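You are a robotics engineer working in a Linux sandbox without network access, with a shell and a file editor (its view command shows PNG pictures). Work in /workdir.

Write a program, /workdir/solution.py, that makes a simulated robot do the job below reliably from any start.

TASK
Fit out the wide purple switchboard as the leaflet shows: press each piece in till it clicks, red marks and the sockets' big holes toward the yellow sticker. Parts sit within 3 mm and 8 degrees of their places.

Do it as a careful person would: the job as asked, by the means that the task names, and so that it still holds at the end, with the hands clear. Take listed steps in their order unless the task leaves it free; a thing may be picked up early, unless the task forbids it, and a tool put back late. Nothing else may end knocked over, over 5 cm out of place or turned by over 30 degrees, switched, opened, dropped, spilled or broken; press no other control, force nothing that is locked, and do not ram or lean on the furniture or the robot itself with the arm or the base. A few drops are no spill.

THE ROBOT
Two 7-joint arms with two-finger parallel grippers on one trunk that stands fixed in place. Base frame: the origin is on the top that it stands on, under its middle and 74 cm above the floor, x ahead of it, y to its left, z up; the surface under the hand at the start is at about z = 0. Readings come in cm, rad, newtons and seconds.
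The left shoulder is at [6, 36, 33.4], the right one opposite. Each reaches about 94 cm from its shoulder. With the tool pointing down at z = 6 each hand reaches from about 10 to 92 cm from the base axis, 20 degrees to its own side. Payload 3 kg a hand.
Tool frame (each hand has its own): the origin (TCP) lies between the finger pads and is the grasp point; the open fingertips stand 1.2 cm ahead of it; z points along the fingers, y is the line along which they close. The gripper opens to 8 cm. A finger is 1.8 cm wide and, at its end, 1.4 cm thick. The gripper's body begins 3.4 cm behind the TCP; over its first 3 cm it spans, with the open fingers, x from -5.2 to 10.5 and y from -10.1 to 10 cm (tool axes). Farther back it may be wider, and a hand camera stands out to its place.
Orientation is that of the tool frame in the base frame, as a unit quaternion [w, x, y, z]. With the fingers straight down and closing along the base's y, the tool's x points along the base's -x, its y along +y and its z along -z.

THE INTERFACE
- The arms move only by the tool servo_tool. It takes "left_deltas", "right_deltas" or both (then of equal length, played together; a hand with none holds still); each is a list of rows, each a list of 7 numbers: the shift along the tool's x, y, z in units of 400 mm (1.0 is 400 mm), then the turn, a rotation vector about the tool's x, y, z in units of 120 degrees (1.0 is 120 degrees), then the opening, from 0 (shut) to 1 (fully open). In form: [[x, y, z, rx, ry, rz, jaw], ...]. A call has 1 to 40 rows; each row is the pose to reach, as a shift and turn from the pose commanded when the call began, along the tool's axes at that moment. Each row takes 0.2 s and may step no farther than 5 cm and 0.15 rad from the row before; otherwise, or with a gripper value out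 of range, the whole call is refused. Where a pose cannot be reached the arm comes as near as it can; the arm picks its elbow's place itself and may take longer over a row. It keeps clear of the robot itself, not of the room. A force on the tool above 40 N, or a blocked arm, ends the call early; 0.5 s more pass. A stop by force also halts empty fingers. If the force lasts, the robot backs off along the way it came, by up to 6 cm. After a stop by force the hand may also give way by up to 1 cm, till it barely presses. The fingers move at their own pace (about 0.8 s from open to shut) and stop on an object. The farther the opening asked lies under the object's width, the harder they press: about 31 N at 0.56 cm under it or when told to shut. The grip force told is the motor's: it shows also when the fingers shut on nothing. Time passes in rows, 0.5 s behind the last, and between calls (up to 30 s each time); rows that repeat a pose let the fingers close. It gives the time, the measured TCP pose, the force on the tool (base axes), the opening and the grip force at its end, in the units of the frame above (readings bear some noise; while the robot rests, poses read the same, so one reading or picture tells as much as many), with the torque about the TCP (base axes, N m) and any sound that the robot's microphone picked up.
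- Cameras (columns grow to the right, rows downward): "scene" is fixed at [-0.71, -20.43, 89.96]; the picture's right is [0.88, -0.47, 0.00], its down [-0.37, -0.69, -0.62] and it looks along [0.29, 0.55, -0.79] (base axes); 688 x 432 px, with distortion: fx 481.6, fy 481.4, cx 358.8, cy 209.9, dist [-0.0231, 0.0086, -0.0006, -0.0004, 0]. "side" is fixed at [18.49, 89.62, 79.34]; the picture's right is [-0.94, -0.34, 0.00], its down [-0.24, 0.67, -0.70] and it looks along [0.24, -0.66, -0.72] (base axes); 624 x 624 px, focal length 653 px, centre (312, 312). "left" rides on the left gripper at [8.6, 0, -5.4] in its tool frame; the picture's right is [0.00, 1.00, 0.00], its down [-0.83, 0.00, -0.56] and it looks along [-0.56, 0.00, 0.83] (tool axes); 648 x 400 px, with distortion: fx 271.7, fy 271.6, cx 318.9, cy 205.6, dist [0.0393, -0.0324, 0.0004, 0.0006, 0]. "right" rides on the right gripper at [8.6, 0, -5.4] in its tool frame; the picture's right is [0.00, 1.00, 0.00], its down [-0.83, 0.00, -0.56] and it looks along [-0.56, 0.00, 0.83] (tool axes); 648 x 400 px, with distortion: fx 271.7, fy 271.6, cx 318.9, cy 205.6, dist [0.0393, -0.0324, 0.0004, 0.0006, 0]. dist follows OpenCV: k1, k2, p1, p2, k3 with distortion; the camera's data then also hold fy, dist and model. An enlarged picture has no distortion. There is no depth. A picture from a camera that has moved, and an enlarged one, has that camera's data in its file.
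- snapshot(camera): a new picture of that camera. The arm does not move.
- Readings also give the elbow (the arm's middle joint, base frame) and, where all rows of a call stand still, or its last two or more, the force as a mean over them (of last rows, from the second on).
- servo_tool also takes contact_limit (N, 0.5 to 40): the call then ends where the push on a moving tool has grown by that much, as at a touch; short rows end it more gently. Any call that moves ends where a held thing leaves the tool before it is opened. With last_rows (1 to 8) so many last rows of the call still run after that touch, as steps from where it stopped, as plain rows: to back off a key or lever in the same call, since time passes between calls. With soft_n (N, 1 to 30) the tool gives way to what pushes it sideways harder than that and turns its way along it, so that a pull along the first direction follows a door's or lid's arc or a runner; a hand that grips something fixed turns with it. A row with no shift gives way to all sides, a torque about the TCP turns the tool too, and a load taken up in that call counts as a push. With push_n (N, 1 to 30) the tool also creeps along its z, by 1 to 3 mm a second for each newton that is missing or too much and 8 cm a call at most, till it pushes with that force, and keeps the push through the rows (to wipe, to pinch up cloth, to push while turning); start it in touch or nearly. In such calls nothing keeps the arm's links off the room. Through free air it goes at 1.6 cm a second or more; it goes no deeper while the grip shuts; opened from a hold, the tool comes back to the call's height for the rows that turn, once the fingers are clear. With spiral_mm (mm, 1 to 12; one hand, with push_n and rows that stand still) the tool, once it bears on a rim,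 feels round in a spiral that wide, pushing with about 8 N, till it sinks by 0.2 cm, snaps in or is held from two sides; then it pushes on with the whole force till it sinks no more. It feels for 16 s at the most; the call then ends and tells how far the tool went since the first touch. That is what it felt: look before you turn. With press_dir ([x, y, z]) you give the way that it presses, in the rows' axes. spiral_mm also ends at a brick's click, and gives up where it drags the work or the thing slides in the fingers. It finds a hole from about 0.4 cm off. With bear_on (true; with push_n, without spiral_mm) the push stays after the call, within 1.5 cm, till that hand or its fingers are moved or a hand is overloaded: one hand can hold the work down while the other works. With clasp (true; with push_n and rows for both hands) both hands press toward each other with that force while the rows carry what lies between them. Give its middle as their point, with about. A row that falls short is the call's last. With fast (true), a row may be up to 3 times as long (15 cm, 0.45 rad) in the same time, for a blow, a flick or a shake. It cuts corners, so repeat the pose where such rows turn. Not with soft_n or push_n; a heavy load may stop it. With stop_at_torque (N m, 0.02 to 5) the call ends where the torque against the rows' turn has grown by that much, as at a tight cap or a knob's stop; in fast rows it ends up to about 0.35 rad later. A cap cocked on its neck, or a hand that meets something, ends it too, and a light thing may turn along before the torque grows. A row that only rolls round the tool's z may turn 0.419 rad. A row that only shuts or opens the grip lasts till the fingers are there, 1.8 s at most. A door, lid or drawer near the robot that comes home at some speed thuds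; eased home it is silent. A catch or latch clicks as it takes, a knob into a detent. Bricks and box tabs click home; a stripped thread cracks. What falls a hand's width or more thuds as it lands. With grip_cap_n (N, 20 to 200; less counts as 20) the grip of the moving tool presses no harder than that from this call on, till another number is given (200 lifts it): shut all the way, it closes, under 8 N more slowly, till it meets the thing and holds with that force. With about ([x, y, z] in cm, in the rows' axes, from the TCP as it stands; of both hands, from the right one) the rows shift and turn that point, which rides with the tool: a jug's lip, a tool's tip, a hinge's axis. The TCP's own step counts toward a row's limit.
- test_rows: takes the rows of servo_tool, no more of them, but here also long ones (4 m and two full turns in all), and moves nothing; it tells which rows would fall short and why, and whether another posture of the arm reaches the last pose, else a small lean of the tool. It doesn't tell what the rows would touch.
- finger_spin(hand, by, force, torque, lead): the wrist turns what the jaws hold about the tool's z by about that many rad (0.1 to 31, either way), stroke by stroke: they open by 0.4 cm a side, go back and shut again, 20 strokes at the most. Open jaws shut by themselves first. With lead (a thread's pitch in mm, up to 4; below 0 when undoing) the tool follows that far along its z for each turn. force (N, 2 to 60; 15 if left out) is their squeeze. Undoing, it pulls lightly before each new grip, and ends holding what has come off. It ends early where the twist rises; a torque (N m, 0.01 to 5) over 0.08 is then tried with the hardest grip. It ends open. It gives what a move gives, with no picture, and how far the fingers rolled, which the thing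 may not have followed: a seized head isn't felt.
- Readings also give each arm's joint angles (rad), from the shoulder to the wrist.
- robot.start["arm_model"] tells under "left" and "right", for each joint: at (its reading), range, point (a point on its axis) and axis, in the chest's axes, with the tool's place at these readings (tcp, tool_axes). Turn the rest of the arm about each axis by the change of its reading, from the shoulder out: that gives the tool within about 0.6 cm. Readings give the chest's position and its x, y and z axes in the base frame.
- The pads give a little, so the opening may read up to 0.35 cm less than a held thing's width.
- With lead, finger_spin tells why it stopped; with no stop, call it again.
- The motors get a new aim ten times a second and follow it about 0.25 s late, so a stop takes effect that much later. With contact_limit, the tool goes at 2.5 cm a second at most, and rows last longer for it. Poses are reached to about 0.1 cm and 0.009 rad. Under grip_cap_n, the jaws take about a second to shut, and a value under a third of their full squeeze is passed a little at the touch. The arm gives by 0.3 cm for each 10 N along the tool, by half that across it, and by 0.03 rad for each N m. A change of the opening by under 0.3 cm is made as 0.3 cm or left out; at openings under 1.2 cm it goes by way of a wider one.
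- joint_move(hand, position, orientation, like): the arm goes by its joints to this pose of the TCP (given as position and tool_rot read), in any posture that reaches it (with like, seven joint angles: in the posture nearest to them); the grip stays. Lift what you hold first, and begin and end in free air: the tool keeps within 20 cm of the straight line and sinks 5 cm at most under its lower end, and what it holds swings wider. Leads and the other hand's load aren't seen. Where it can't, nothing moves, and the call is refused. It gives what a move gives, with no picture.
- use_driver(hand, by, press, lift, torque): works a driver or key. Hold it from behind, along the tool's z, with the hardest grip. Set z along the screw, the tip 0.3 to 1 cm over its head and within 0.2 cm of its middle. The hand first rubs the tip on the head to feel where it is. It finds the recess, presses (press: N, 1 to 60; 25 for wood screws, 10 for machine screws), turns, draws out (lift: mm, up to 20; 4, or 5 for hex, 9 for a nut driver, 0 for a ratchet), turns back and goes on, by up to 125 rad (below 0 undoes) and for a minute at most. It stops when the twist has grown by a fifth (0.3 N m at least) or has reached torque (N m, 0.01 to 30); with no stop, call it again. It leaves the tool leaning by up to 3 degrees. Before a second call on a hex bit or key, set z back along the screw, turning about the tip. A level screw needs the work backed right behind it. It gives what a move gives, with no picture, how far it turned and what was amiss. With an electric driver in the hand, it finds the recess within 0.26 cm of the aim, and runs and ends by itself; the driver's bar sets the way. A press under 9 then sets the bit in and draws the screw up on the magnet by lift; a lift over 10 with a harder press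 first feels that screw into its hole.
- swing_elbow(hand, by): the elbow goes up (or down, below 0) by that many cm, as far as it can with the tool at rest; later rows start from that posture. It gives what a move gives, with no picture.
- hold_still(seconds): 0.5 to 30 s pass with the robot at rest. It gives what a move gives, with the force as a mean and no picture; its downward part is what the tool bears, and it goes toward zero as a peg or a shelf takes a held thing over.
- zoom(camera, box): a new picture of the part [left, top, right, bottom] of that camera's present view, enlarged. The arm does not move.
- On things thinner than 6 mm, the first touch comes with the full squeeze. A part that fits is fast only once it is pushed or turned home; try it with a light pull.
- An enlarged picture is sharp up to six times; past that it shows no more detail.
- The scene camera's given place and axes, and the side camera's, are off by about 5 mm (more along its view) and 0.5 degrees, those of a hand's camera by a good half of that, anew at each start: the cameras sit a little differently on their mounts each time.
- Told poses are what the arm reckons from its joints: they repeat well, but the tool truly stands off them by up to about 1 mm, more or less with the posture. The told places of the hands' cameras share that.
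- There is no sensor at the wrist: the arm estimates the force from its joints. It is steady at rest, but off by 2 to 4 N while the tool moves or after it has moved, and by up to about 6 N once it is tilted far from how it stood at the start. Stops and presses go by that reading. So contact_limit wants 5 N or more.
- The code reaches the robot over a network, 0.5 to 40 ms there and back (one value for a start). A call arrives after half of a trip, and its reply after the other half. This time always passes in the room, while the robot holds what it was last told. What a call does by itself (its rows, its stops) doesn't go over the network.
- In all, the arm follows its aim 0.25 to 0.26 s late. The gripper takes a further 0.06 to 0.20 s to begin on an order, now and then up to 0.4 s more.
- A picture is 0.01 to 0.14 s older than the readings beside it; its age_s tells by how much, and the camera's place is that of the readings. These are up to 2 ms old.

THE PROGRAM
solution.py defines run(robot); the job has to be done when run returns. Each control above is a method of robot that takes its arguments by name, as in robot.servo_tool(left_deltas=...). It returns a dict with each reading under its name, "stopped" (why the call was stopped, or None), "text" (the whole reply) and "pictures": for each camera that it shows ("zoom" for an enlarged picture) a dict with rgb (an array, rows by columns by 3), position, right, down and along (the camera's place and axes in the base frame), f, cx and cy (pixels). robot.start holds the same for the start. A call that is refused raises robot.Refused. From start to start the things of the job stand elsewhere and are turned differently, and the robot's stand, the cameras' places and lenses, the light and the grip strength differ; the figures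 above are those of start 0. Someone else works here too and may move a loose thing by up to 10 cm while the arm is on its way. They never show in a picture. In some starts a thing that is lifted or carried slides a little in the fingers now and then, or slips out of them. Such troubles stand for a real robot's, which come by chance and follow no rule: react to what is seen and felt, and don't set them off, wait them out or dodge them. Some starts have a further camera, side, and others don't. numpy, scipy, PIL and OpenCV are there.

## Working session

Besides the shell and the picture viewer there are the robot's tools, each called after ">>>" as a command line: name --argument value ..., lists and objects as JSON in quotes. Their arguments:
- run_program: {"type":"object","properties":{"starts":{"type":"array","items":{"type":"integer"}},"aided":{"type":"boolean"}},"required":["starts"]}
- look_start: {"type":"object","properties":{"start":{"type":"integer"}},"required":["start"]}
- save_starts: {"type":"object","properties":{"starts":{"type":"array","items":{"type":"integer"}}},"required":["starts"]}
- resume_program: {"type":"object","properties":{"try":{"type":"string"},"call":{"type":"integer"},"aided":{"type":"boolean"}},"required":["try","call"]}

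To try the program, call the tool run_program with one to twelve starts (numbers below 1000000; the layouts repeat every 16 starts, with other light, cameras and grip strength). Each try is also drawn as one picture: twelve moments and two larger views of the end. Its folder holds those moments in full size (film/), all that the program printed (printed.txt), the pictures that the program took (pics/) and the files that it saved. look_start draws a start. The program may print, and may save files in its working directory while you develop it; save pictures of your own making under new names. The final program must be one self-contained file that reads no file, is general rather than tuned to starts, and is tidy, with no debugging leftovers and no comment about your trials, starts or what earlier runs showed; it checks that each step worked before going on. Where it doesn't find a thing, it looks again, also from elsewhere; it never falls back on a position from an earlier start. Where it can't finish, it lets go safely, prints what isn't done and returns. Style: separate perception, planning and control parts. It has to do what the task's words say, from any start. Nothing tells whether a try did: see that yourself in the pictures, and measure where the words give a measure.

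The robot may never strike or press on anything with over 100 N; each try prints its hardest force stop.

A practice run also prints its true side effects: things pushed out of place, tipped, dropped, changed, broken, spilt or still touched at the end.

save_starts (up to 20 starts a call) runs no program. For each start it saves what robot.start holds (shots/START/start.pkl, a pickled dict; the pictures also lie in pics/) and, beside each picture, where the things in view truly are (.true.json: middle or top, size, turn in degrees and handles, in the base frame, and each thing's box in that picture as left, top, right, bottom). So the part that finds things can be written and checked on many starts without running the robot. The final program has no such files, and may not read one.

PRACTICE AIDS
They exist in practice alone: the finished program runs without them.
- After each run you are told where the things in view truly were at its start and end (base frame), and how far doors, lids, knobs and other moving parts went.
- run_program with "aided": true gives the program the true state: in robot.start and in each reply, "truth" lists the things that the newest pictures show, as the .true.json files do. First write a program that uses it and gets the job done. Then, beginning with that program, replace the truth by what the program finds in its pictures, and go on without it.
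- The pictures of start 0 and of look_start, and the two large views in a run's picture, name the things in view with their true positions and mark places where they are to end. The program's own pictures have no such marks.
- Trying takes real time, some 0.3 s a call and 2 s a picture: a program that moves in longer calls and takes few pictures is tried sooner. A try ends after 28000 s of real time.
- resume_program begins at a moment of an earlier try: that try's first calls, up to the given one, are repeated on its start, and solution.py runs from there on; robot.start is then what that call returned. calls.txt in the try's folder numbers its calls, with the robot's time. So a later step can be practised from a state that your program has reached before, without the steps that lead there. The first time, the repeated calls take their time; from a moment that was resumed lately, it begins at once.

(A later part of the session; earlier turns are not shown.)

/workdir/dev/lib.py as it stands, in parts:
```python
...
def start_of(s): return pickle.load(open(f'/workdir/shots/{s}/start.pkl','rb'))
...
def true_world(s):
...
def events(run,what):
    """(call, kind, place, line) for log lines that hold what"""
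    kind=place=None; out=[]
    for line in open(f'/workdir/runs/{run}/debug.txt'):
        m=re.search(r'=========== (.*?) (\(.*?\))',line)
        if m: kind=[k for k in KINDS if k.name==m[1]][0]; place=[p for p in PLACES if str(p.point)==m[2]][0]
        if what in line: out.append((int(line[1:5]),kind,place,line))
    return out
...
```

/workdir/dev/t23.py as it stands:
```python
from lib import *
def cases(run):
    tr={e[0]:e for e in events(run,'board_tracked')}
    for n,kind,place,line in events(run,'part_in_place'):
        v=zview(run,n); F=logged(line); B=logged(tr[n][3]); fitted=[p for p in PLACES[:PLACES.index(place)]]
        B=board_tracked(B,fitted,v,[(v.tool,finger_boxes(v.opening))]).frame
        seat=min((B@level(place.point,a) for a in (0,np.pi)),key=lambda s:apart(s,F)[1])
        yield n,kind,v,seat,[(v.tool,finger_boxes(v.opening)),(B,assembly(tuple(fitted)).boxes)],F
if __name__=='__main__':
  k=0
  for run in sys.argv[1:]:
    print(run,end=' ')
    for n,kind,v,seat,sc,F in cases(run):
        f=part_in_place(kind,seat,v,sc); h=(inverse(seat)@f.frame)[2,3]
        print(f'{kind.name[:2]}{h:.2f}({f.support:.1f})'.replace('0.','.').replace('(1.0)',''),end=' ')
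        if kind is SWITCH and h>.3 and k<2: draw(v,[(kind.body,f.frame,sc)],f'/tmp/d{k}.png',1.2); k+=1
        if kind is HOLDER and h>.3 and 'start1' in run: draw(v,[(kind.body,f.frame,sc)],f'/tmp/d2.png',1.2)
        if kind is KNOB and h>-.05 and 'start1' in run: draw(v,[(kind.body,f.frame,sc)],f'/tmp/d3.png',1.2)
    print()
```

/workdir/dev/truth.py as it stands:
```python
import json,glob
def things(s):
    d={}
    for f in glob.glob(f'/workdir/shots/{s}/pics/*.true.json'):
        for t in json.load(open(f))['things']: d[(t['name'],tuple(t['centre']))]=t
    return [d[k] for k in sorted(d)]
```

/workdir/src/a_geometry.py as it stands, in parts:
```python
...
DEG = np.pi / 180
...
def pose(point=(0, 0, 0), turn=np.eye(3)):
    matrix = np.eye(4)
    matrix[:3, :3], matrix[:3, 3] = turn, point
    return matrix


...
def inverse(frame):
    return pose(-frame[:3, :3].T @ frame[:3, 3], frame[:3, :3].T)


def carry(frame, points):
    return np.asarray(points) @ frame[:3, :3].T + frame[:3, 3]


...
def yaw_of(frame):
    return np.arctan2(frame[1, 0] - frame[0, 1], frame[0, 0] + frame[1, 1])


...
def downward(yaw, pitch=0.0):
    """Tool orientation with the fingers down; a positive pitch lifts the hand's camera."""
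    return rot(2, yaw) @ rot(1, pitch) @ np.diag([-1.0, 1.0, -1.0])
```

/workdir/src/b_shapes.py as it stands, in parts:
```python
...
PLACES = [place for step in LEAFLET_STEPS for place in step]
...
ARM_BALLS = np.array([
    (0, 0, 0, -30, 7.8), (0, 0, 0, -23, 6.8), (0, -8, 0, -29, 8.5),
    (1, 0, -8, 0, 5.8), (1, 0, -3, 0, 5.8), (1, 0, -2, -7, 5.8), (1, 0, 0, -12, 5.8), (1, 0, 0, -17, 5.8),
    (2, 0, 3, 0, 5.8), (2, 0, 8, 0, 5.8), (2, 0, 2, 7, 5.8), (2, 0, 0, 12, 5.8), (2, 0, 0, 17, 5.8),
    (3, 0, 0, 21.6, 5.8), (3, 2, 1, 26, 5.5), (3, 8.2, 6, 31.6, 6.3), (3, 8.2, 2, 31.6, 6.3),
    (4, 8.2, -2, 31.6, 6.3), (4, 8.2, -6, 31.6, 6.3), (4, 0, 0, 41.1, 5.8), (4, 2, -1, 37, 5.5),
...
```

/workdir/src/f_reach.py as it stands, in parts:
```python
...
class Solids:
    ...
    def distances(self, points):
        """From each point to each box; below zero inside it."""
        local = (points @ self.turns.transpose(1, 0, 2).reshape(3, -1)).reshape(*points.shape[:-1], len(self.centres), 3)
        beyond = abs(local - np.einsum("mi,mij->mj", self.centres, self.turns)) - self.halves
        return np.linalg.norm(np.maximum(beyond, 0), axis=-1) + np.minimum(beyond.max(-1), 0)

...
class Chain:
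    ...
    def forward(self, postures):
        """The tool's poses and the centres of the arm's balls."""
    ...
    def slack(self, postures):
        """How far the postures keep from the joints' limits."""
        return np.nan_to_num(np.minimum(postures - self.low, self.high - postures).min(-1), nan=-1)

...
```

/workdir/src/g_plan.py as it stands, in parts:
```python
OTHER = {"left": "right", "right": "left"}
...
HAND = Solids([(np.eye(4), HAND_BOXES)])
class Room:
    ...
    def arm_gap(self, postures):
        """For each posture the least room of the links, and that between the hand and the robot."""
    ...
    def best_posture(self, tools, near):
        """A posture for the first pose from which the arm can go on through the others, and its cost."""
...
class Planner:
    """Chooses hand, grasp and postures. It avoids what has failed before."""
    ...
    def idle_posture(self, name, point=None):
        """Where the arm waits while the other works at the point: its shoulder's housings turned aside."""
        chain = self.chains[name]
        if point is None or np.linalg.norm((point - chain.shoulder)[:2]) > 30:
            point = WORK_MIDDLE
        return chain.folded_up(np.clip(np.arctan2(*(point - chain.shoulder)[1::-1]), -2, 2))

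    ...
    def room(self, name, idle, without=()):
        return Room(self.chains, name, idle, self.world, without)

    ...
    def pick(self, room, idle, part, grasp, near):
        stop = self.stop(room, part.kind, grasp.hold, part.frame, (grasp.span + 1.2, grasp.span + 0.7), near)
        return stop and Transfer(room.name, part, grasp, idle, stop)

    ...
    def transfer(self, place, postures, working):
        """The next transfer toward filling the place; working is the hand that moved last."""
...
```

```bash
cd /workdir; sed -i 's/place=\[p for p in PLACES if str(p.point)==m\[2\]\]\[0\]/place=[p for p in PLACES if str(p.point[:2])[:-1] in m[2] and p.kind is kind][0]/' dev/lib.py; cd dev; export OMP_NUM_THREADS=1; python3 t23.py 016_start{0,1,2,3} >/tmp/a & python3 t23.py 016_start{4,5,6,7} > /tmp/b; wait; cat /tmp/a /tmp/b; cd ../runs; for s in 0 2 5 6; do grep -h -B3 "no free way" 016_start$s/debug.txt | grep -v "^      [a-z]" | cut -c1-6,22-170 | awk '!s[substr($0,8,90)]++' | head -8; done
```

```text
016_start0 so.14 so.02 so.13 so.01 re.14 re.02 fu.87 fu-.00 sw.12 sw-.00 sw.13 sw.01 bl.10 bl-.03 ne.15(.9) kn.10(.9) kn-.03(.8) fu.52 fu-.03 
016_start1 so.12 so.00 so.13 so.01 re.14 re.02 fu.86(.9) fu-.02 sw.14 sw.02 sw.13 sw.00 sw.00 sw-.00 sw.12 sw.00 sw.00 sw.00 sw.12 sw.01 sw.13 sw-.00 bl.12 bl-.01 ne.13(.9) ne.03(.9) kn.06(.9) kn-.05(.8) fu.52 fu.00(.9) 
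016_start2 so.15 so.03 so.14 so.02 re.15(.9) re.03 fu.87 fu.00 sw.12 sw-.00 sw.11 sw-.01 sw-.01 sw-.01 sw.13 sw.01 sw.12 sw.00 bl.13 bl.01 kn.09(.9) kn-.03(.8) 
016_start3 so.13 so.01 so.13 so.02 re.14 re.02(.9) fu.86(.9) fu-.02 sw.14 sw.03 sw.13 sw.00 sw-.00 sw-.00 sw.12 sw-.00 sw.13 sw.01 bl.14 bl-.00 ne.11(.9) ne-.01(.9) kn.06(.8) kn-.04(.8) fu.52 
016_start4 so.12 so.00 so.14 so.01 re.14 re.02 fu.86 fu-.01 sw.13 sw.01 sw.13 sw.01 sw.01 sw.01 sw.12 sw-.00 sw-.01 sw.01 sw.12 sw.01 sw.13 sw.01 bl.14 bl.02 bl.02 ne.16(.9) ne.04(.9) kn.12(.9) kn-.01(.9) fu.65(.8) fu-.01(.8) 
016_start5 so.13 so.01 so.13 so.01 re.14 re.02 fu.86 fu.11(.9) sw.12 sw.01 sw.13 sw.00 sw.12 sw.00 sw.01 sw.00 sw.13 sw.01 bl.11 bl-.01 ne.14(.9) ne.02(.9) kn.07 kn-.03(.9) 
016_start6 so.15 so.03 so.14 so.02 re.14 re.03 fu.88 fu.09(.9) sw.12 sw.00 sw.00 sw.13 sw-.01 sw.10 sw.12 sw-.01 sw-.02 sw-.01 ne.08 ne-.03 kn.13(.9) kn.00(.9) fu.53 fu-.05 
016_start7 so.13 so.01 re.12 re-.00 fu.86 fu-.01 sw.13 sw-.00 sw.11 sw-.01 sw.13 sw.00 sw-.02 sw-.02 sw.13 ne.12 ne.01(.9) fu.54(.9) fu-.02 
[ 125     REFUSED joint_move it found no way there; nothing moved
[ 126        joint l 0  [34.49 38.74 14.26] F [1.4 0.6 0.8] o 5.72  
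[ 127  !!!!!! SETBACK the left arm finds no free way
--
[ 146        joint l 0  [44.57 43.02 22.99] F [ 0.3 -0.4  0.6] o 5.72  
[ 166        joint l 0  [40.61 35.45 20.84] F [ 0.4 -0.1  0.1] o 5.72  
[ 186        joint l 0  [41.92 30.41 20.88] F [ 0.6  2.3 -0.1] o 5.72  
[ 204        joint l 0  [40.85 27.31 21.46] F [ 0.7 -0.7  0.5] o 5.72  
[ 142        joint l 0  [50.56 54.22 20.08] F [-0.8  1.  -2.3] o 5.71  
[ 143     REFUSED joint_move it found no way there; nothing moved
[ 144  !!!!!! SETBACK the left arm finds no free way
--
[ 303        joint l 0  [42.84 32.12 14.35] F [-2.   0.9 -0.5] o 5.71  
[ 309        joint l 0  [50.6  28.74 16.8 ] F [-3.1  1.  -1.2] o 5.71  
[ 418        joint l 0  [44.02 40.93 16.83] F [-1.3  1.1  1.2] o 5.71  
[ 438        joint l 0  [37.1  27.38 16.97] F [-1.5  0.4 -0.7] o 5.71  
[ 148     REFUSED joint_move it found no way there; nothing moved
[ 149        joint l 0  [40.29 27.11 17.42] F [-1.6  0.8 -0.8] o 5.7  
[ 150  !!!!!! SETBACK the left arm finds no free way
--
[ 169        joint l 0  [36.6  21.96 16.46] F [-0.9 -0.6 -0.3] o 5.7  
[ 188        joint l 0  [40.03 28.41 16.4 ] F [-0.8  0.4 -1.8] o 5.7  
[ 146     REFUSED joint_move it found no way there; nothing moved
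[ 147        joint l 0  [52.11 49.49 20.28] F [-1.2 -0.6  0.5] o 5.7  
[ 148  !!!!!! SETBACK the left arm finds no free way
```

```bash
cd /workdir/dev; cat > t24.py <<'E'
from lib import *
d=start_of(0); w=true_world(0); P=Planner(d,w)
for pl in PLACES[:4]: w.fitted.append(pl); w.loose.remove([p for p in w.loose if p.kind is pl.kind][0])
q={h:P.idle_posture(h) for h in OTHER}
def show(name,room,tool,near):
    post,c=room.best_posture([tool],near); tools,balls=room.chain.forward(post)
    link,radius=room.chain.link,ARM_BALLS[:,4]
    own=(np.linalg.norm(balls[0,link>4,None]-balls[0,None,link<3],axis=-1)-radius[link>4,None]-radius[link<3]).min()
    hand=(HAND.distances(carry(inverse(tool),balls[0,link<5])).min(-1)-radius[link<5])
    print(name,tool[:3,3],f'yaw {yaw_of(tool@pose(turn=downward(0)))/DEG:.0f}',post,f'gap {room.arm_gap(post)[0]:.1f} own {own:.1f} hand {hand.min():.1f} link {link[link<5][hand.argmin()]} slack {room.chain.slack(post):.2f}')
tr=P.transfer(PLACES[4],q,'left'); room=P.room(tr.name,tr.idle)
for t in (tr.pick.above,tr.drop.above,tr.drop.tool): show(tr.name,room,t,tr.drop.posture)
print(tr.pick.posture,tr.drop.posture)
E
python3 t24.py; cd ../runs; grep -h -A12 "=========== switch (-7.2" 016_start0/debug.txt | head -16 | cut -c1-150;  sed -n 120,130p 016_start0/calls.txt
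```

```text
[ 111 t 194.4 r  232] transfer =========== switch (-7.2, -4, -1.35) left from [47.08 49.48 -0.  ] y-96.8 t0.0 cost 4.8 grasp 0.0 w 5.8 direct (0.8s)
[ 112 t 196.7 r  234]       joint l 0  [47.03 49.5  14.  ] F [-0.1 -0.1 -0.2] o 6.46  
[ 113 t 196.7 r  235] review switch [47.25 49.33 -0.  ] y-96.8 t0.0 (0.1s)
[ 114 t 197.8 r  236]       servo l 1  [47.02 49.47 14.  ] F [0.4 0.3 0. ] o 7.06  
[ 115 t 202.1 r  239]       servo l 19 {'contact_limit': 12} [47.33 49.35  5.26] F [0.9 0.3 1.6] o 7.06  
[ 116 t 204.8 r  241]       servo l 11 {'contact_limit': 12} [47.31 49.32  2.17] F [0.7 1.3 1.4] o 7.06  
[ 117 t 206.2 r  243]       servo l 1  [47.3  49.33  2.19] F [1.  1.2 1.4] o 5.72  
[ 118 t 207.9 r  245]       servo l 6  [47.22 49.27 14.04] F [ 0.9  0.3 -1.3] o 5.72  
[ 119 t 207.9 r  245]    REFUSED joint_move it found no way there; nothing moved
[ 120 t 209.4 r  247]       joint l 0  [44.67 42.99 20.17] F [ 1.6  1.6 -0.6] o 5.72  
[ 121 t 209.4 r  248]    REFUSED joint_move it found no way there; nothing moved
[ 122 t 210.4 r  249]       joint l 0  [43.53 45.44 20.42] F [ 0.9  0.5 -0.8] o 5.72  
[ 123 t 210.4 r  249]    REFUSED joint_move it found no way there; nothing moved
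--
[ 132 t 226.3 r  268] transfer =========== switch (-7.2, -4, -1.35) left from [39. -3.  0.] y-135.0 t0.0 cost 4.4 grasp 0.0 w 5.8 direct (0.9s)
[ 133 t 226.3 r  269] review switch [39.   -2.92 -0.  ] y-135.2 t0.0 (0.2s)
120 210.4 s joint_move
121 211.7 s joint_move
122 212.8 s joint_move
123 216.3 s joint_move
124 220.6 s servo_tool
125 223.7 s servo_tool
126 224.6 s servo_tool
127 226.3 s servo_tool
128 227.2 s zoom
129 228.6 s servo_tool
130 232.9 s servo_toolTraceback (most recent call last):
  File "/workdir/dev/t24.py", line 12, in <module>
    for t in (tr.pick.above,tr.drop.above,tr.drop.tool): show(tr.name,room,t,tr.drop.posture)
                                                         ~~~~^^^^^^^^^^^^^^^^^^^^^^^^^^^^^^^^
  File "/workdir/dev/t24.py", line 8, in show
    own=(np.linalg.norm(balls[0,link>4,None]-balls[0,None,link<3],axis=-1)-radius[link>4,None]-radius[link<3]).min()
                        ~~~~~~~~~~~~~~~~~~~~^~~~~~~~~~~~~~~~~~~~~
ValueError: operands could not be broadcast together with shapes (10,1,3) (13,1,3) 
```

```bash
cd /workdir; ls; wc -l src/*.py dev/*.py; cat dev/mk.sh; cat src/a_geometry.py src/b_shapes.py
```

```text
__pycache__
dev
pics
runs
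shots
show.py
solution.py
src
start0
   102 src/a_geometry.py
   289 src/b_shapes.py
    28 src/c_world.py
   188 src/d_edges.py
   274 src/e_find.py
    94 src/f_reach.py
   344 src/g_plan.py
   130 src/h_hand.py
   338 src/i_job.py
    47 dev/base.py
    23 dev/cal.py
    54 dev/geo1.py
    18 dev/k1.py
    16 dev/k2.py
    39 dev/k3.py
    53 dev/kin.py
    62 dev/lib.py
    10 dev/mont.py
    13 dev/t1.py
    11 dev/t10.py
    10 dev/t11.py
     8 dev/t12.py
    19 dev/t13.py
    19 dev/t14.py
     8 dev/t15.py
    10 dev/t16.py
    18 dev/t17.py
    11 dev/t18.py
    10 dev/t19.py
    24 dev/t2.py
     5 dev/t20.py
    11 dev/t21.py
    13 dev/t22.py
    19 dev/t23.py
    13 dev/t24.py
    36 dev/t3.py
     9 dev/t4.py
    24 dev/t5.py
     6 dev/t6.py
    14 dev/t7.py
    23 dev/t8.py
    13 dev/t9.py
     6 dev/truth.py
    69 dev/x_debug.py
    32 dev/x_survey.py
    57 dev/xbase.py
  2620 total
cd /workdir; if [ "$1" = final ]; then cat src/*.py > solution.py; else cat src/*.py dev/x_debug.py $* > solution.py; fi; python3 -m py_compile solution.py; wc -l solution.py
"""Fits out the wide purple switchboard in the order of its leaflet.

The file has five parts: geometry, the shapes of the things, perception, planning and control.
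Lengths are in cm, angles in rad, and poses are 4 x 4 matrices in the base frame unless named otherwise.
"""
import contextlib
import functools
import itertools
from dataclasses import dataclass, field, replace

import cv2
import numpy as np
from scipy.ndimage import gaussian_filter1d
from scipy.spatial.distance import cdist
from scipy.spatial.transform import Rotation

# ======================================================================================================
# Geometry
# ======================================================================================================

X, Y, Z = np.eye(3)
DEG = np.pi / 180


def rot(axis, angle):
    """Rotation matrices about coordinate axis 0, 1 or 2; angle may be an array."""
    angle = np.asarray(angle, float)
    i, j = (axis + 1) % 3, (axis + 2) % 3
    matrix = np.zeros(angle.shape + (3, 3))
    matrix[..., axis, axis] = 1
    matrix[..., i, i] = matrix[..., j, j] = np.cos(angle)
    matrix[..., j, i] = np.sin(angle)
    matrix[..., i, j] = -np.sin(angle)
    return matrix


def pose(point=(0, 0, 0), turn=np.eye(3)):
    matrix = np.eye(4)
    matrix[:3, :3], matrix[:3, 3] = turn, point
    return matrix


def level(point, yaw):
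    return pose(point, rot(2, yaw))


def raised(frame, height):
    return pose(Z * height) @ frame


def inverse(frame):
    return pose(-frame[:3, :3].T @ frame[:3, 3], frame[:3, :3].T)


def carry(frame, points):
    return np.asarray(points) @ frame[:3, :3].T + frame[:3, 3]


def unit(vectors):
    return vectors / np.maximum(np.linalg.norm(vectors, axis=-1, keepdims=True), 1e-12)


def rotvec(turn):
    return Rotation.from_matrix(turn).as_rotvec()


def turned(vector):
    return Rotation.from_rotvec(vector).as_matrix()


def yaw_of(frame):
    return np.arctan2(frame[1, 0] - frame[0, 1], frame[0, 0] + frame[1, 1])


def tilt_of(frame):
    return np.arccos(np.clip(frame[2, 2], -1, 1))


def apart(a, b):
    """Distance and angle between two poses."""
    return np.linalg.norm(a[:3, 3] - b[:3, 3]), np.linalg.norm(rotvec(a[:3, :3].T @ b[:3, :3]))


def between(a, b, share):
    """The pose that far along the straight way from a to b."""
    return pose(a[:3, 3] + share * (b[:3, 3] - a[:3, 3]), a[:3, :3] @ turned(share * rotvec(a[:3, :3].T @ b[:3, :3])))


def span(reach, step):
    """Evenly spaced values from -reach to reach, with zero among them."""
    count = int(round(reach / step))
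    return np.arange(-count, count + 1) * step


def grid(*axes):
    return np.stack(np.meshgrid(*axes, indexing="ij"), -1).reshape(-1, len(axes)).astype(float)


def downward(yaw, pitch=0.0):
    """Tool orientation with the fingers down; a positive pitch lifts the hand's camera."""
    return rot(2, yaw) @ rot(1, pitch) @ np.diag([-1.0, 1.0, -1.0])


# ======================================================================================================
# The shapes of the things
# ======================================================================================================

# A tint weighs red, green and blue so that a surface scores higher than what usually lies around it.
PALE = np.array([-0.2, 1.0, -0.1])
DARK = np.array([-0.3, -0.4, -0.3])
RED = np.array([1.0, -1.0, 0.0])
BLUE = np.array([-1.0, 0.0, 1.0])
PURPLE = np.array([0.3, -1.0, 0.8])
YELLOW = np.array([0.5, 0.5, -1.0])


class Shape:
    """A rigid thing as boxes, which hide and block, and as samples along the edges that a picture shows."""

    def __init__(self):
        self.boxes = np.zeros((0, 2, 3))
        self.edges = np.zeros((0, 19))

    def edge(self, point, along, faces, tint, radius=0.0, printed=False, weight=1.0):
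        """One sample: faces are the normals of the two faces that meet there, radius is their rounding."""
        row = np.r_[point, along, faces[0], faces[1], tint, radius, printed, weight, len(self.boxes)]
        self.edges = np.vstack([self.edges, row])

    def line(self, start, end, faces, tint, step=0.25, **kind):
        start, end = np.asarray(start, float), np.asarray(end, float)
        count = max(2, int(np.linalg.norm(end - start) / step))
        for share in (np.arange(count) + 0.5) / count:
            self.edge(start + share * (end - start), unit(end - start), faces, tint, **kind)
        return self

    def solid(self, centre, size):
        self.boxes = np.concatenate([self.boxes, [[centre, np.divide(size, 2)]]])
        return self

    def add(self, other, shift):
        edges = other.edges.copy()
        edges[:, :3] += shift
        edges[:, -1] += len(self.boxes)
        self.edges = np.vstack([self.edges, edges])
        self.boxes = np.concatenate([self.boxes, other.boxes + [shift, (0, 0, 0)]])
        return self

    def only(self, keep):
        """The same thing with some of its edges."""
        shape = Shape()
        shape.boxes, shape.edges = self.boxes, self.edges[keep]
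        return shape

    def box(self, size, bottom, top, tint, radius=0.1, **kind):
        centre = Z * (bottom + top) / 2
        core = np.array([size[0], size[1], top - bottom]) / 2 - radius
        for axis, s, t in itertools.product(range(3), (-1, 1), (-1, 1)):
            along, one, other = np.roll(np.eye(3), -axis, axis=0)
            middle = centre + core * (s * one + t * other)
            if core[axis] > 0.25:
                reach = (core[axis] - 0.05) * along
                self.line(middle - reach, middle + reach, (s * one, t * other), tint, radius=radius, **kind)
        return self.solid(centre, (size[0], size[1], top - bottom))

    def cylinder(self, radius, bottom, top, tint, rounding):
        for angle in np.arange(0, 2 * np.pi, 0.18 / radius):
            out, along = rot(2, angle).T[:2]
            self.edge((radius - rounding) * out + (top - rounding) * Z, along, (out, Z), tint, rounding)
            if bottom == 0:
                self.edge(radius * out, along, (out, -Z), tint)
        for s, t in itertools.product((-1, 1), (-1, 1)):
            self.line(Z * (bottom + 0.1), Z * (top - 0.25), (s * X, t * Y), tint, step=0.15, radius=radius)
        return self.solid(Z * (bottom + top) / 2, (1.7 * radius, 1.7 * radius, top - bottom))

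    def rectangle(self, centre, size, tint, hole=False, **kind):
        """A mark of this tint on a top face, or a hole in a face of this tint."""
        half = np.array([size[0], size[1], 0]) / 2
        for out in (X, Y, -X, -Y):
            along = np.cross(Z, out)
            middle, reach = centre + half * out, 0.85 * half * along
            self.line(middle - reach, middle + reach, (-out if hole else out, Z), tint, printed=not hole, **kind)
        return self

    def bore(self, centre, radius):
        for angle in np.arange(8) * np.pi / 4:
            out, along = rot(2, angle).T[:2]
            self.edge(centre + radius * out, along, (out, Z), DARK, printed=True, weight=0.5)
        return self


PLATE = 0.35
NARROW, SQUARE = (2.7, 5.8), (5.6, 5.4)


def plated(size, top, body_tint=PALE):
    body = (2.2, 3.6) if size == NARROW else (3.8, 3.8)
    return Shape().box(body, 0, top - PLATE, body_tint).box(size, top - PLATE, top, PALE)


def socket_shape():
    shape = plated(SQUARE, 1.6).bore(np.array([0, 1.14, 1.6]), 0.28)
    for side, (x, y, radius) in itertools.product((-1, 1), ((0.86, -0.33, 0.22), (0.9, -1.18, 0.2), (2.37, 0, 0.18))):
        shape.bore(np.array([side * x, y, 1.6]), radius)
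    return shape


def regulator_shape():
    shape = plated(SQUARE, 2.75, DARK).rectangle(np.array([0, 2.09, 2.76]), (0.84, 0.84), RED, step=0.15)
    return shape.cylinder(0.3, 2.75, 3.95, YELLOW, 0.1)


def holder_shape():
    return plated(NARROW, 1.7).rectangle(Z * 1.7, (1.27, 2.67), PALE, hole=True)


def switch_shape():
    shape = plated(NARROW, 1.7).bore(np.array([0, 2.4, 1.7]), 0.195).bore(np.array([0, -2.4, 1.7]), 0.195)
    notched = (shape.edges[:, 2] < 0.2) & (abs(shape.edges[:, 4]) > 0.5) & (abs(abs(shape.edges[:, 1]) - 0.85) < 0.5)
    shape.edges = shape.edges[~notched]
    shape.rectangle(np.array([0, 1.04, 2.1]), (1.22, 0.46), RED, step=0.15)
    return shape.solid(Z * 1.9, (1.55, 2.7, 0.4))


def neon_shape():
    return plated(NARROW, 1.7).box((1.9, 3.8), 1.7, 2.2, RED, 0.2)


def knob_shape():
    shape = Shape().cylinder(1.3, 0, 1.8, DARK, 0.15)
    return shape.rectangle(np.array([0, 0.66, 1.81]), (0.4, 1.16), RED, step=0.1)


def fuse_shape():
    return Shape().box((1.2, 2.6), 0, 1.3, YELLOW, 0.05, weight=0.5).box((1.8, 3.6), 1.3, 2.7, BLUE, 0.2)


@dataclass(eq=False)
class Kind:
    """A kind of part. Its frame has the origin under its middle and y toward its mark."""
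    name: str
    shape: Shape
    size: tuple        # of the face that the fingers hold
    top: float         # height of that face
    sink: float        # how far the part goes into its place
    marked: bool       # whether it has a right way round
    straddle: float    # opening of the fingers that press it home
    crown: float       # height of what they press on
    grip: float        # height of the point that is held
    spots: dict        # points on its top, by their colour, that tell its kind and which way it lies

    def body(self):
        """Its shape without the marks, which are less exact than the outline."""
        return self.shape.only((self.shape.edges[:, 16] == 0) | (self is KNOB))

    def silhouette(self):
        """The body as it shows against any background."""
        shape = self.body.only(np.arange(len(self.body.edges)))
        shape.edges[:, 12:15] *= shape.edges[:, 16:17]
        return shape

    def turns(self):
        """The turns under which its outline stays the same but its marks do not."""
        count = (12 if self is KNOB else 4 if self.size == SQUARE else 2) if self.marked else 1
        return [level((0, 0, 0), 2 * np.pi * i / count) for i in range(count)]

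    def bounds(self, frame, margin=0.0):
        x, y = np.divide(self.size, 2) + margin
        return carry(frame, grid((-x, x), (-y, y), (0, self.crown)))


SOCKET = Kind("socket", socket_shape(), SQUARE, 1.6, 1.25, True, 1.6, 1.6, 1.42, {
    "dark": grid([0], [1.14], [1.6]).tolist() + grid((-0.88, 0.88), (-0.33, -1.18), [1.6]).tolist(),
    "pale": grid((-1.7, 1.7), (-1.9, 1.9), [1.6]).tolist() + grid([0], (-1.14, 0, 2.09), [1.6]).tolist()})
REGULATOR = Kind("regulator", regulator_shape(), SQUARE, 2.75, 2.4, True, 2.0, 2.75, 2.57, {
    "red": [(0, 2.09, 2.76)], "pale": grid((-2.2, 2.2), (-2.1, 2.1), [2.75])})
PLATE_ENDS = grid((-0.75, 0.75), (-2.45, 2.45), [1.7]).tolist()
HOLDER = Kind("fuse holder", holder_shape(), NARROW, 1.7, 1.35, False, 2.6, 1.7, 1.52, {
    "dark": grid([0], (-0.5, 0, 0.5), [1.7]), "pale": PLATE_ENDS})
SWITCH = Kind("switch", switch_shape(), NARROW, 1.7, 1.35, True, 3.4, 1.7, 1.52, {
    "red": grid((-0.3, 0.3), [1.04], [2.1]), "pale": PLATE_ENDS + grid([0], (-0.9, 0), [2.1]).tolist()})
BLANK = Kind("blank", plated(NARROW, 1.7), NARROW, 1.7, 1.35, False, 1.6, 1.7, 1.52, {
    "pale": PLATE_ENDS + grid([0], span(2.4, 0.1), [1.7]).tolist() + grid(span(1, 0.1), [0], [1.7]).tolist()})
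NEON = Kind("neon indicator", neon_shape(), NARROW, 1.7, 1.35, False, 0, 2.2, 1.52, {
    "red": grid(span(0.9, 0.1), [0], [2.15]), "pale": grid((-0.75, 0.75), (-2.6, 2.6), [1.7])})
KNOB = Kind("knob", knob_shape(), (2.6, 2.6), 1.8, 1.18, True, 0, 1.8, 1.35, {
    "red": grid([0], (0.45, 0.9), [1.81]), "grey": grid((-0.7, 0.7), (-0.4, 0.5), [1.8]).tolist() + [(0, -0.7, 1.8)]})
FUSE = Kind("fuse", fuse_shape(), (1.8, 3.6), 2.7, 1.3, False, 0, 2.7, 2.25, {
    "blue": grid((-0.4, 0.4), (-1.2, 0, 1.2), [2.7])})
KINDS = (SOCKET, REGULATOR, HOLDER, SWITCH, BLANK, NEON, KNOB, FUSE)

# The board's frame has its origin in the middle of its top and y toward the sticker.
BOARD_SIZE = (28.0, 16.0, 5.0)
STICKER = np.array([0, 7.07, 0.0])


@dataclass(eq=False)
class Place:
    """Where a part belongs: the middle of its underside, in the board's frame."""
    kind: Kind
    point: tuple
    on: Kind = None    # the part that takes it, if not the board itself


LEAFLET_STEPS = [
    [Place(SOCKET, (-5.1, 3, -1.25)), Place(SOCKET, (1.8, 3, -1.25))],
    [Place(REGULATOR, (9.1, 3, -2.4)), Place(HOLDER, (-10.8, 3, -1.35))],
    [Place(SWITCH, (3.6 * i, -4, -1.35)) for i in range(-2, 3)],
    [Place(BLANK, (10.8, -4, -1.35)), Place(NEON, (-10.8, -4, -1.35))],
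    [Place(KNOB, (9.1, 3, 0.37), REGULATOR), Place(FUSE, (-10.8, 3, -0.95), HOLDER)],
]
PLACES = [place for step in LEAFLET_STEPS for place in step]


def board_shape():
    shape = Shape().rectangle(STICKER, (6.02, 1.12), YELLOW, step=0.4)
    for place in PLACES:
        if place.on is None:
            size = (2.27, 3.67) if place.kind.size == NARROW else (3.87, 3.87)
            shape.rectangle(np.array([place.point[0], place.point[1], 0]), size, -PURPLE, step=0.3)
    for out in (X, Y, -X, -Y):
        half, along = np.divide(BOARD_SIZE, 2), np.cross(Z, out)
        shape.line(half * out - (half - 1) * along, half * out + (half - 1) * along, (out, Z), PURPLE, step=0.6)
    return shape.solid(-Z * BOARD_SIZE[2] / 2, BOARD_SIZE)


BOARD = board_shape()


@functools.cache
def assembly(places):
    """The board with these places filled."""
    shape = Shape().add(BOARD, (0, 0, 0))
    for place in places:
        part = place.kind.shape
        shape.add(part.only(abs(part.edges[:, 2] - place.kind.top) < 0.11), place.point)
    return shape


# The leaflet leans back; its frame has the origin in the middle of its foot line and y up the sheet.
LEAFLET_SIZE, LEAFLET_SLOPE = (42.0, 32.8), 54 * DEG
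LEAFLET = Shape().rectangle(Y * LEAFLET_SIZE[1] / 2, LEAFLET_SIZE, PALE, step=0.8)
LEAFLET.solid((0, LEAFLET_SIZE[1] / 2, -10), (*LEAFLET_SIZE, 20))

# The hand, in the tool's frame.
TIP, FULL_OPENING, CAMERA_SLANT = 1.3, 8.0, 34.23 * DEG
CAMERA = pose((8.62, 0, -5.42), rot(1, -CAMERA_SLANT) @ rot(2, np.pi / 2))


def pad_shape(opening):
    """Those edges of the fingers' black pads that the hand's camera sees."""
    shape, half, back, front = Shape(), 0.837, -0.508, 1.055
    for side in (-1, 1):
        seam, heel, near, far = side * (opening / 2 + np.array([0.973, 0.827, 0.25, 0.65]))
        shape.line((half, seam, -0.4), (half, seam, 0.7), (side * Y, X), DARK, step=0.06, printed=True)
        shape.line((-0.7, heel, back), (0.7, heel, back), (side * Y, -Z), DARK, step=0.1, printed=True)
        shape.line((half, near, front), (half, far, front), (Z, X), DARK, step=0.04, printed=True)
        shape.line((-half, near, back), (-half, far, back), (-X, -Z), DARK, step=0.04, printed=True)
    return shape


def finger_boxes(opening):
    """Each finger as three boxes that grow thicker toward the hand."""
    rows = [(0.35, 1.8, 0.2, 1.5, 1.9), (-1.05, 2.0, 0.8, 1.95, 0.9), (-2.45, 2.1, 0.9, 2.5, 1.9)]
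    return np.array([[(0, side * (opening + inner + outer) / 2, z), (width / 2, (outer - inner) / 2, length / 2)]
                     for side in (-1, 1) for z, width, inner, outer, length in rows])


HAND_BOXES = (Shape().solid((0, 0, -5), (4.2, 20.4, 3.2)).solid((0, 0, -8.6), (6.4, 20.8, 4.4))
              .solid((8.8, 0, -6.9), (3.6, 3.4, 4.4)).solid((5, 0, -9.5), (8, 3.6, 3))
              .solid((-3.9, 0, -5.9), (2.7, 3.4, 4.2)).boxes)

# The arm stretched upward from its shoulder: the three spans between its joints, and balls that cover its links
# (link, x, y, z, radius). Link 0 is the foot.
UPPER_ARM, FOREARM, WRIST = np.array([[8.25, 0, 31.6], [-8.25, 0, 38.4], [-8.8, 0, 20.7]])
ARM_BALLS = np.array([
    (0, 0, 0, -30, 7.8), (0, 0, 0, -23, 6.8), (0, -8, 0, -29, 8.5),
    (1, 0, -8, 0, 5.8), (1, 0, -3, 0, 5.8), (1, 0, -2, -7, 5.8), (1, 0, 0, -12, 5.8), (1, 0, 0, -17, 5.8),
    (2, 0, 3, 0, 5.8), (2, 0, 8, 0, 5.8), (2, 0, 2, 7, 5.8), (2, 0, 0, 12, 5.8), (2, 0, 0, 17, 5.8),
    (3, 0, 0, 21.6, 5.8), (3, 2, 1, 26, 5.5), (3, 8.2, 6, 31.6, 6.3), (3, 8.2, 2, 31.6, 6.3),
    (4, 8.2, -2, 31.6, 6.3), (4, 8.2, -6, 31.6, 6.3), (4, 0, 0, 41.1, 5.8), (4, 2, -1, 37, 5.5),
    (5, 0, 0, 47, 5.8), (5, 0, 4.5, 52, 5), (5, 0, 8, 57, 3.7), (5, 0, 9, 62, 3.7), (5, 0, 5, 70, 5.6), (5, 0, 8, 70, 5.2),
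    (6, 0, 0, 70, 5.5), (6, -8.8, 0, 66, 5.2), (6, -8.8, 0, 71, 5), (7, -8.8, 0, 77, 4.8)])
FOOT = Shape().solid((-3, 0, -21), (20, 14, 25)).boxes

# What stands fixed round the work: the top, the camera's mast, and the sides of the cell.
FIXTURES = (Shape().solid((0, 0, -10), (400, 400, 20)).solid((0, 0, 2), (9, 9, 4)).solid((0, 0, 6), (5, 5, 6))
            .solid((-2.5, 0, 9.7), (19, 5.5, 2)).solid((-4.5, 0, 25), (11, 5, 30)).solid((-12, 0, 70), (16, 5, 60))
            .solid((-15, -10, 92), (36, 28, 10)).solid((0, -110, 50), (400, 100, 200))
            .solid((0, 145, 50), (400, 100, 200)).solid((-80, 0, 50), (100, 400, 200)).boxes)
```

```bash
cd /workdir; cat src/c_world.py src/d_edges.py
```

```text
@dataclass(eq=False)
class Part:
    kind: Kind
    frame: np.ndarray
    score: float = 1.0      # how well its outline and colours were seen
    outline: float = 1.0    # how well its outline alone was

    def covers(self, point, margin):
        return (abs(carry(inverse(self.frame), point)[:2]) < np.divide(self.kind.size, 2) + margin).all()


@dataclass
class World:
    """What the program knows of the room."""
    board: np.ndarray = None
    leaflets: list = field(default_factory=list)
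    loose: list = field(default_factory=list)
    fitted: list = field(default_factory=list)
    clutter: np.ndarray = field(default_factory=lambda: np.zeros((0, 3)))

    def large_things(self):
        things = [(leaflet, LEAFLET.boxes) for leaflet in self.leaflets]
        return things + ([(self.board, assembly(tuple(self.fitted)).boxes)] if self.board is not None else [])

    def small_things(self, without=()):
        return [(part.frame, part.kind.shape.boxes) for part in self.loose if part not in without]

# ======================================================================================================
# Perception: fitting a shape's edges to pictures
# ======================================================================================================

class View:
    """A picture and the camera that took it; mount corrects the told camera pose in its own frame."""

    def __init__(self, picture, mount=np.eye(4)):
        self.rgb = picture["rgb"].astype(np.float32)
        self.size = np.array(self.rgb.shape[1::-1])
        left, _, right = np.linalg.svd(np.array([picture["right"], picture["down"], picture["along"]]).T)
        self.told = pose(picture["position"], left @ right)
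        self.focal = np.array([picture["f"], picture.get("fy", picture["f"])], float)
        self.middle = np.array([picture["cx"], picture["cy"]]) - 0.5
        self.lens = picture.get("dist")
        self.remount(mount)

    def remount(self, mount):
        self.frame = self.told @ mount
        self.eye = self.frame[:3, 3]

    def depth(self, points):
        return (points - self.eye) @ self.frame[:3, 2]

    def project(self, points):
        local = (points - self.eye) @ self.frame[:3, :3]
        flat = local[..., :2] / np.maximum(local[..., 2:], 1e-3)
        if self.lens is not None:
            k1, k2, p1, p2, k3 = self.lens
            x, y = flat[..., 0], flat[..., 1]
            r = np.minimum(x * x + y * y, 2.5)
            bend = np.stack([2 * p1 * x * y + p2 * (r + 2 * x * x), p1 * (r + 2 * y * y) + 2 * p2 * x * y], -1)
            flat = flat * (1 + r * (k1 + r * (k2 + r * k3)))[..., None] + bend
        return flat * self.focal + self.middle

    def shows(self, points, border=3):
        pixels = self.project(points)
        return ((pixels >= border) & (pixels <= self.size - 1 - border)).all(-1) & (self.depth(points) > 1)

    def at(self, pixels, image=None):
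        """Interpolated values at pixels of shape (rows, columns, 2)."""
        image = self.rgb if image is None else image
        return cv2.remap(image, pixels.astype(np.float32), None, cv2.INTER_LINEAR, borderMode=cv2.BORDER_REPLICATE)

    def colour(self, points):
        return self.at(self.project(np.atleast_2d(points))[None])[0]

    def slopes(self, blur):
        """Colour gradients along columns and rows, scaled to the relative step of a sharp edge."""
        smooth = cv2.GaussianBlur(self.rgb, (0, 0), blur)
        scale = 2.5 * np.hypot(blur, 0.8) / (smooth.mean(2, keepdims=True) + 20)
        return [cv2.Sobel(smooth, cv2.CV_32F, *order, scale=1 / 8) * scale for order in ((1, 0), (0, 1))]


def hidden(points, eye, frame, boxes, grow):
    """Which of the points lie behind which of the boxes that ride on frame, as seen from eye."""
    back = inverse(frame)
    start, rays = carry(back, eye), carry(back, points) - carry(back, eye)
    rays = np.where(abs(rays) < 1e-9, 1e-9, rays)[:, None]
    ends = [(boxes[:, 0] + side * (boxes[:, 1] + grow) - start) / rays for side in (-1, 1)]
    enter, leave = np.minimum(*ends).max(-1), np.maximum(*ends).min(-1)
    return (enter < leave) & (enter < 1) & (leave > 0)


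class Outline:
    """The samples of a shape's edges that one view can see, in the shape's frame."""

    def __init__(self, shape, frame, view, screens=()):
        eye = carry(inverse(frame), view.eye)
        point, along, one, other, tint = (shape.edges[:, 3 * i:3 * i + 3] for i in range(5))
        radius, printed, weight, owner = shape.edges[:, 15:].T
        out = unit(np.cross(along, point - eye))
        out *= np.where((out * np.where(printed[:, None], one, one + other)).sum(1) < 0, -1, 1)[:, None]
        point = point + radius[:, None] * out
        rim = ((out * one).sum(1) >= 0) & ((out * other).sum(1) >= 0)
        keep = np.where(printed, ((eye - point) * other).sum(1) > 0, rim)
        if len(shape.boxes):
            behind = hidden(point, eye, np.eye(4), shape.boxes, -0.06)
            keep &= ~(behind & (owner[:, None] != np.arange(len(shape.boxes)))).any(1)
        for screen_frame, boxes in screens:
            keep &= ~hidden(carry(frame, point), view.eye, screen_frame, boxes, 0.08).any(1)
        self.view, self.all = view, weight[keep].sum()
        keep &= view.shows(carry(frame, point))
        self.points, self.tint, self.weight = point[keep], tint[keep], weight[keep]
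        world = carry(frame, self.points)
        self.pixels = view.project(world)
        self.tangent = unit(view.project(carry(frame, self.points + 0.01 * along[keep])) - self.pixels)
        outward = view.project(carry(frame, self.points + 0.01 * out[keep])) - self.pixels
        self.normal = self.tangent[:, ::-1] * (1, -1)
        self.normal *= np.sign((self.normal * outward).sum(1))[:, None]
        self.scale = view.focal[0] / view.depth(world)

    def strength(self, step):
        """0 to 1 for colour steps (samples on the last axis but one) taken outward across the edge."""
        size = np.linalg.norm(step, axis=-1)
        return size / (size + 0.15) * np.where((step * self.tint).sum(-1) <= 0, 1, 0.35)

    def measure(self, reach):
        """Offsets in pixels to the likeliest edge within reach (cm) of each sample, and their strengths."""
        width = np.maximum(reach * self.scale, 1.5)
        steps = span(np.ceil(width.max()) + 3, 0.5)
        lines = self.pixels + steps[:, None, None] * self.normal
        profile = np.mean([self.view.at(lines + side * self.tangent) for side in range(-2, 3)], axis=0)
        slope = gaussian_filter1d(profile, 1.6, axis=0, order=1) * 2
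        size = np.linalg.norm(slope, axis=-1)
        strength = self.strength(slope * 3 / (profile.mean(-1, keepdims=True) + 20))
        peaks = (size >= np.roll(size, 1, 0)) & (size > np.roll(size, -1, 0)) & (abs(steps[:, None]) <= width)
        best = (peaks * strength ** 2 * np.exp(-0.5 * (steps[:, None] / width) ** 2)).argmax(0)
        index = np.arange(len(best))
        before, here, after = size[best - 1, index], size[best, index], size[(best + 1) % len(steps), index]
        offset = steps[best] + 0.25 * (before - after) / np.minimum(before - 2 * here + after, -1e-6)
        found = peaks[best, index]
        return offset * found, strength[best, index] * found


@dataclass
class Fit:
    frame: np.ndarray
    support: float      # share of the visible edges that the pictures confirm
    seen: float         # number of samples that they confirm
    spread: np.ndarray  # covariance of shift and turn


def displaced(frame, change, axes):
    """The frame shifted by change[:3] and turned about its origin by change[3:], both along axes."""
    return pose(frame[:3, 3] + axes @ change[:3], turned(axes @ change[3:]) @ frame[:3, :3])


def refine(shape, frame, views, doubt, reaches, screens=(), axes=np.eye(3), prior=None, slack=0.025):
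    """Draws the shape onto the edges near it. doubt is how far shift and turn may leave the prior,
    and slack how far an edge may lie off and still count."""
    prior = frame if prior is None else prior
    stiffness = np.diag(1 / np.square(doubt))
    fit = Fit(frame, 0.0, 0.0, np.linalg.inv(stiffness))
    for reach in reaches:
        outlines = [outline for outline in (Outline(shape, frame, view, screens) for view in views)
                    if len(outline.points)]
        if not outlines:
            return fit
        rows, offsets, strengths, weights, scales = [], [], [], [], []
        for outline in outlines:
            nudged = [outline.view.project(carry(displaced(frame, 1e-4 * e, axes), outline.points)) for e in np.eye(6)]
            rows.append(((np.array(nudged) - outline.pixels) * outline.normal).sum(-1).T / 1e-4)
            offset, strength = outline.measure(reach)
            offsets.append(offset), strengths.append(strength)
            weights.append(outline.weight), scales.append(outline.scale)
        rows, offset, strength, weight, scale = map(np.concatenate, (rows, offsets, strengths, weights, scales))
        noise = np.hypot(0.9, slack * scale) / 3
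        drift = np.r_[axes.T @ (frame[:3, 3] - prior[:3, 3]), axes.T @ rotvec(frame[:3, :3] @ prior[:3, :3].T)]
        change = np.zeros(6)
        for share in (1, 0.5, 0.3, 0.2, 0.2):
            miss = offset - rows @ change
            trust = weight * strength ** 2 / (1 + (miss / np.maximum(share * reach * scale, noise)) ** 2) ** 2
            normal = rows.T * (0.25 * trust / noise ** 2)
            spread = np.linalg.inv(normal @ rows + stiffness)
            change = spread @ (normal @ offset - stiffness @ drift)
        frame = displaced(frame, change, axes)
        agrees = weight * np.clip(2 * strength - 0.3, 0, 1) * (abs(offset - rows @ change) < 3 * noise)
        fit = Fit(frame, agrees.sum() / weight.sum(), agrees.sum(), spread)
    return fit


def sweep(shape, frames, shifts, views, step, screens=(), keep=4):
    """The best few of the poses made by moving each of the frames by each of the shifts, step apart."""
    slopes = [view.slopes(np.clip(0.5 * step * view.focal[0] / max(view.depth(frames[0][:3, 3]), 5), 1, 8))
              for view in views]
    ranked = []
    for frame in frames:
        total, count = np.zeros(len(shifts)), 1e-6
        for view, (by_column, by_row) in zip(views, slopes):
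            outline = Outline(shape, frame, view, screens)
            if len(outline.points):
                pixels = view.project(carry(frame, outline.points) + shifts[:, None])
                du, dv = view.at(pixels, by_column), view.at(pixels, by_row)
                across = du * outline.normal[:, :1] + dv * outline.normal[:, 1:]
                aligned = (across ** 2).sum(-1) / ((du ** 2 + dv ** 2).sum(-1) + 1e-9)
                inside = ((pixels >= 0) & (pixels < view.size)).all(-1)
                total += (outline.strength(across) * aligned ** 2 * inside) @ outline.weight
                count += outline.weight.sum()
        ranked += [(total[i] / max(count, 15), pose(shifts[i]) @ frame) for i in np.argsort(-total)[:3 * keep]]
    best = []
    for _, frame in sorted(ranked, key=lambda entry: -entry[0]):
        gaps = [apart(frame, other) for other in best]
        if len(best) < keep and all(distance > 2.1 * step or angle > 12 * DEG for distance, angle in gaps):
            best.append(frame)
    return best
```

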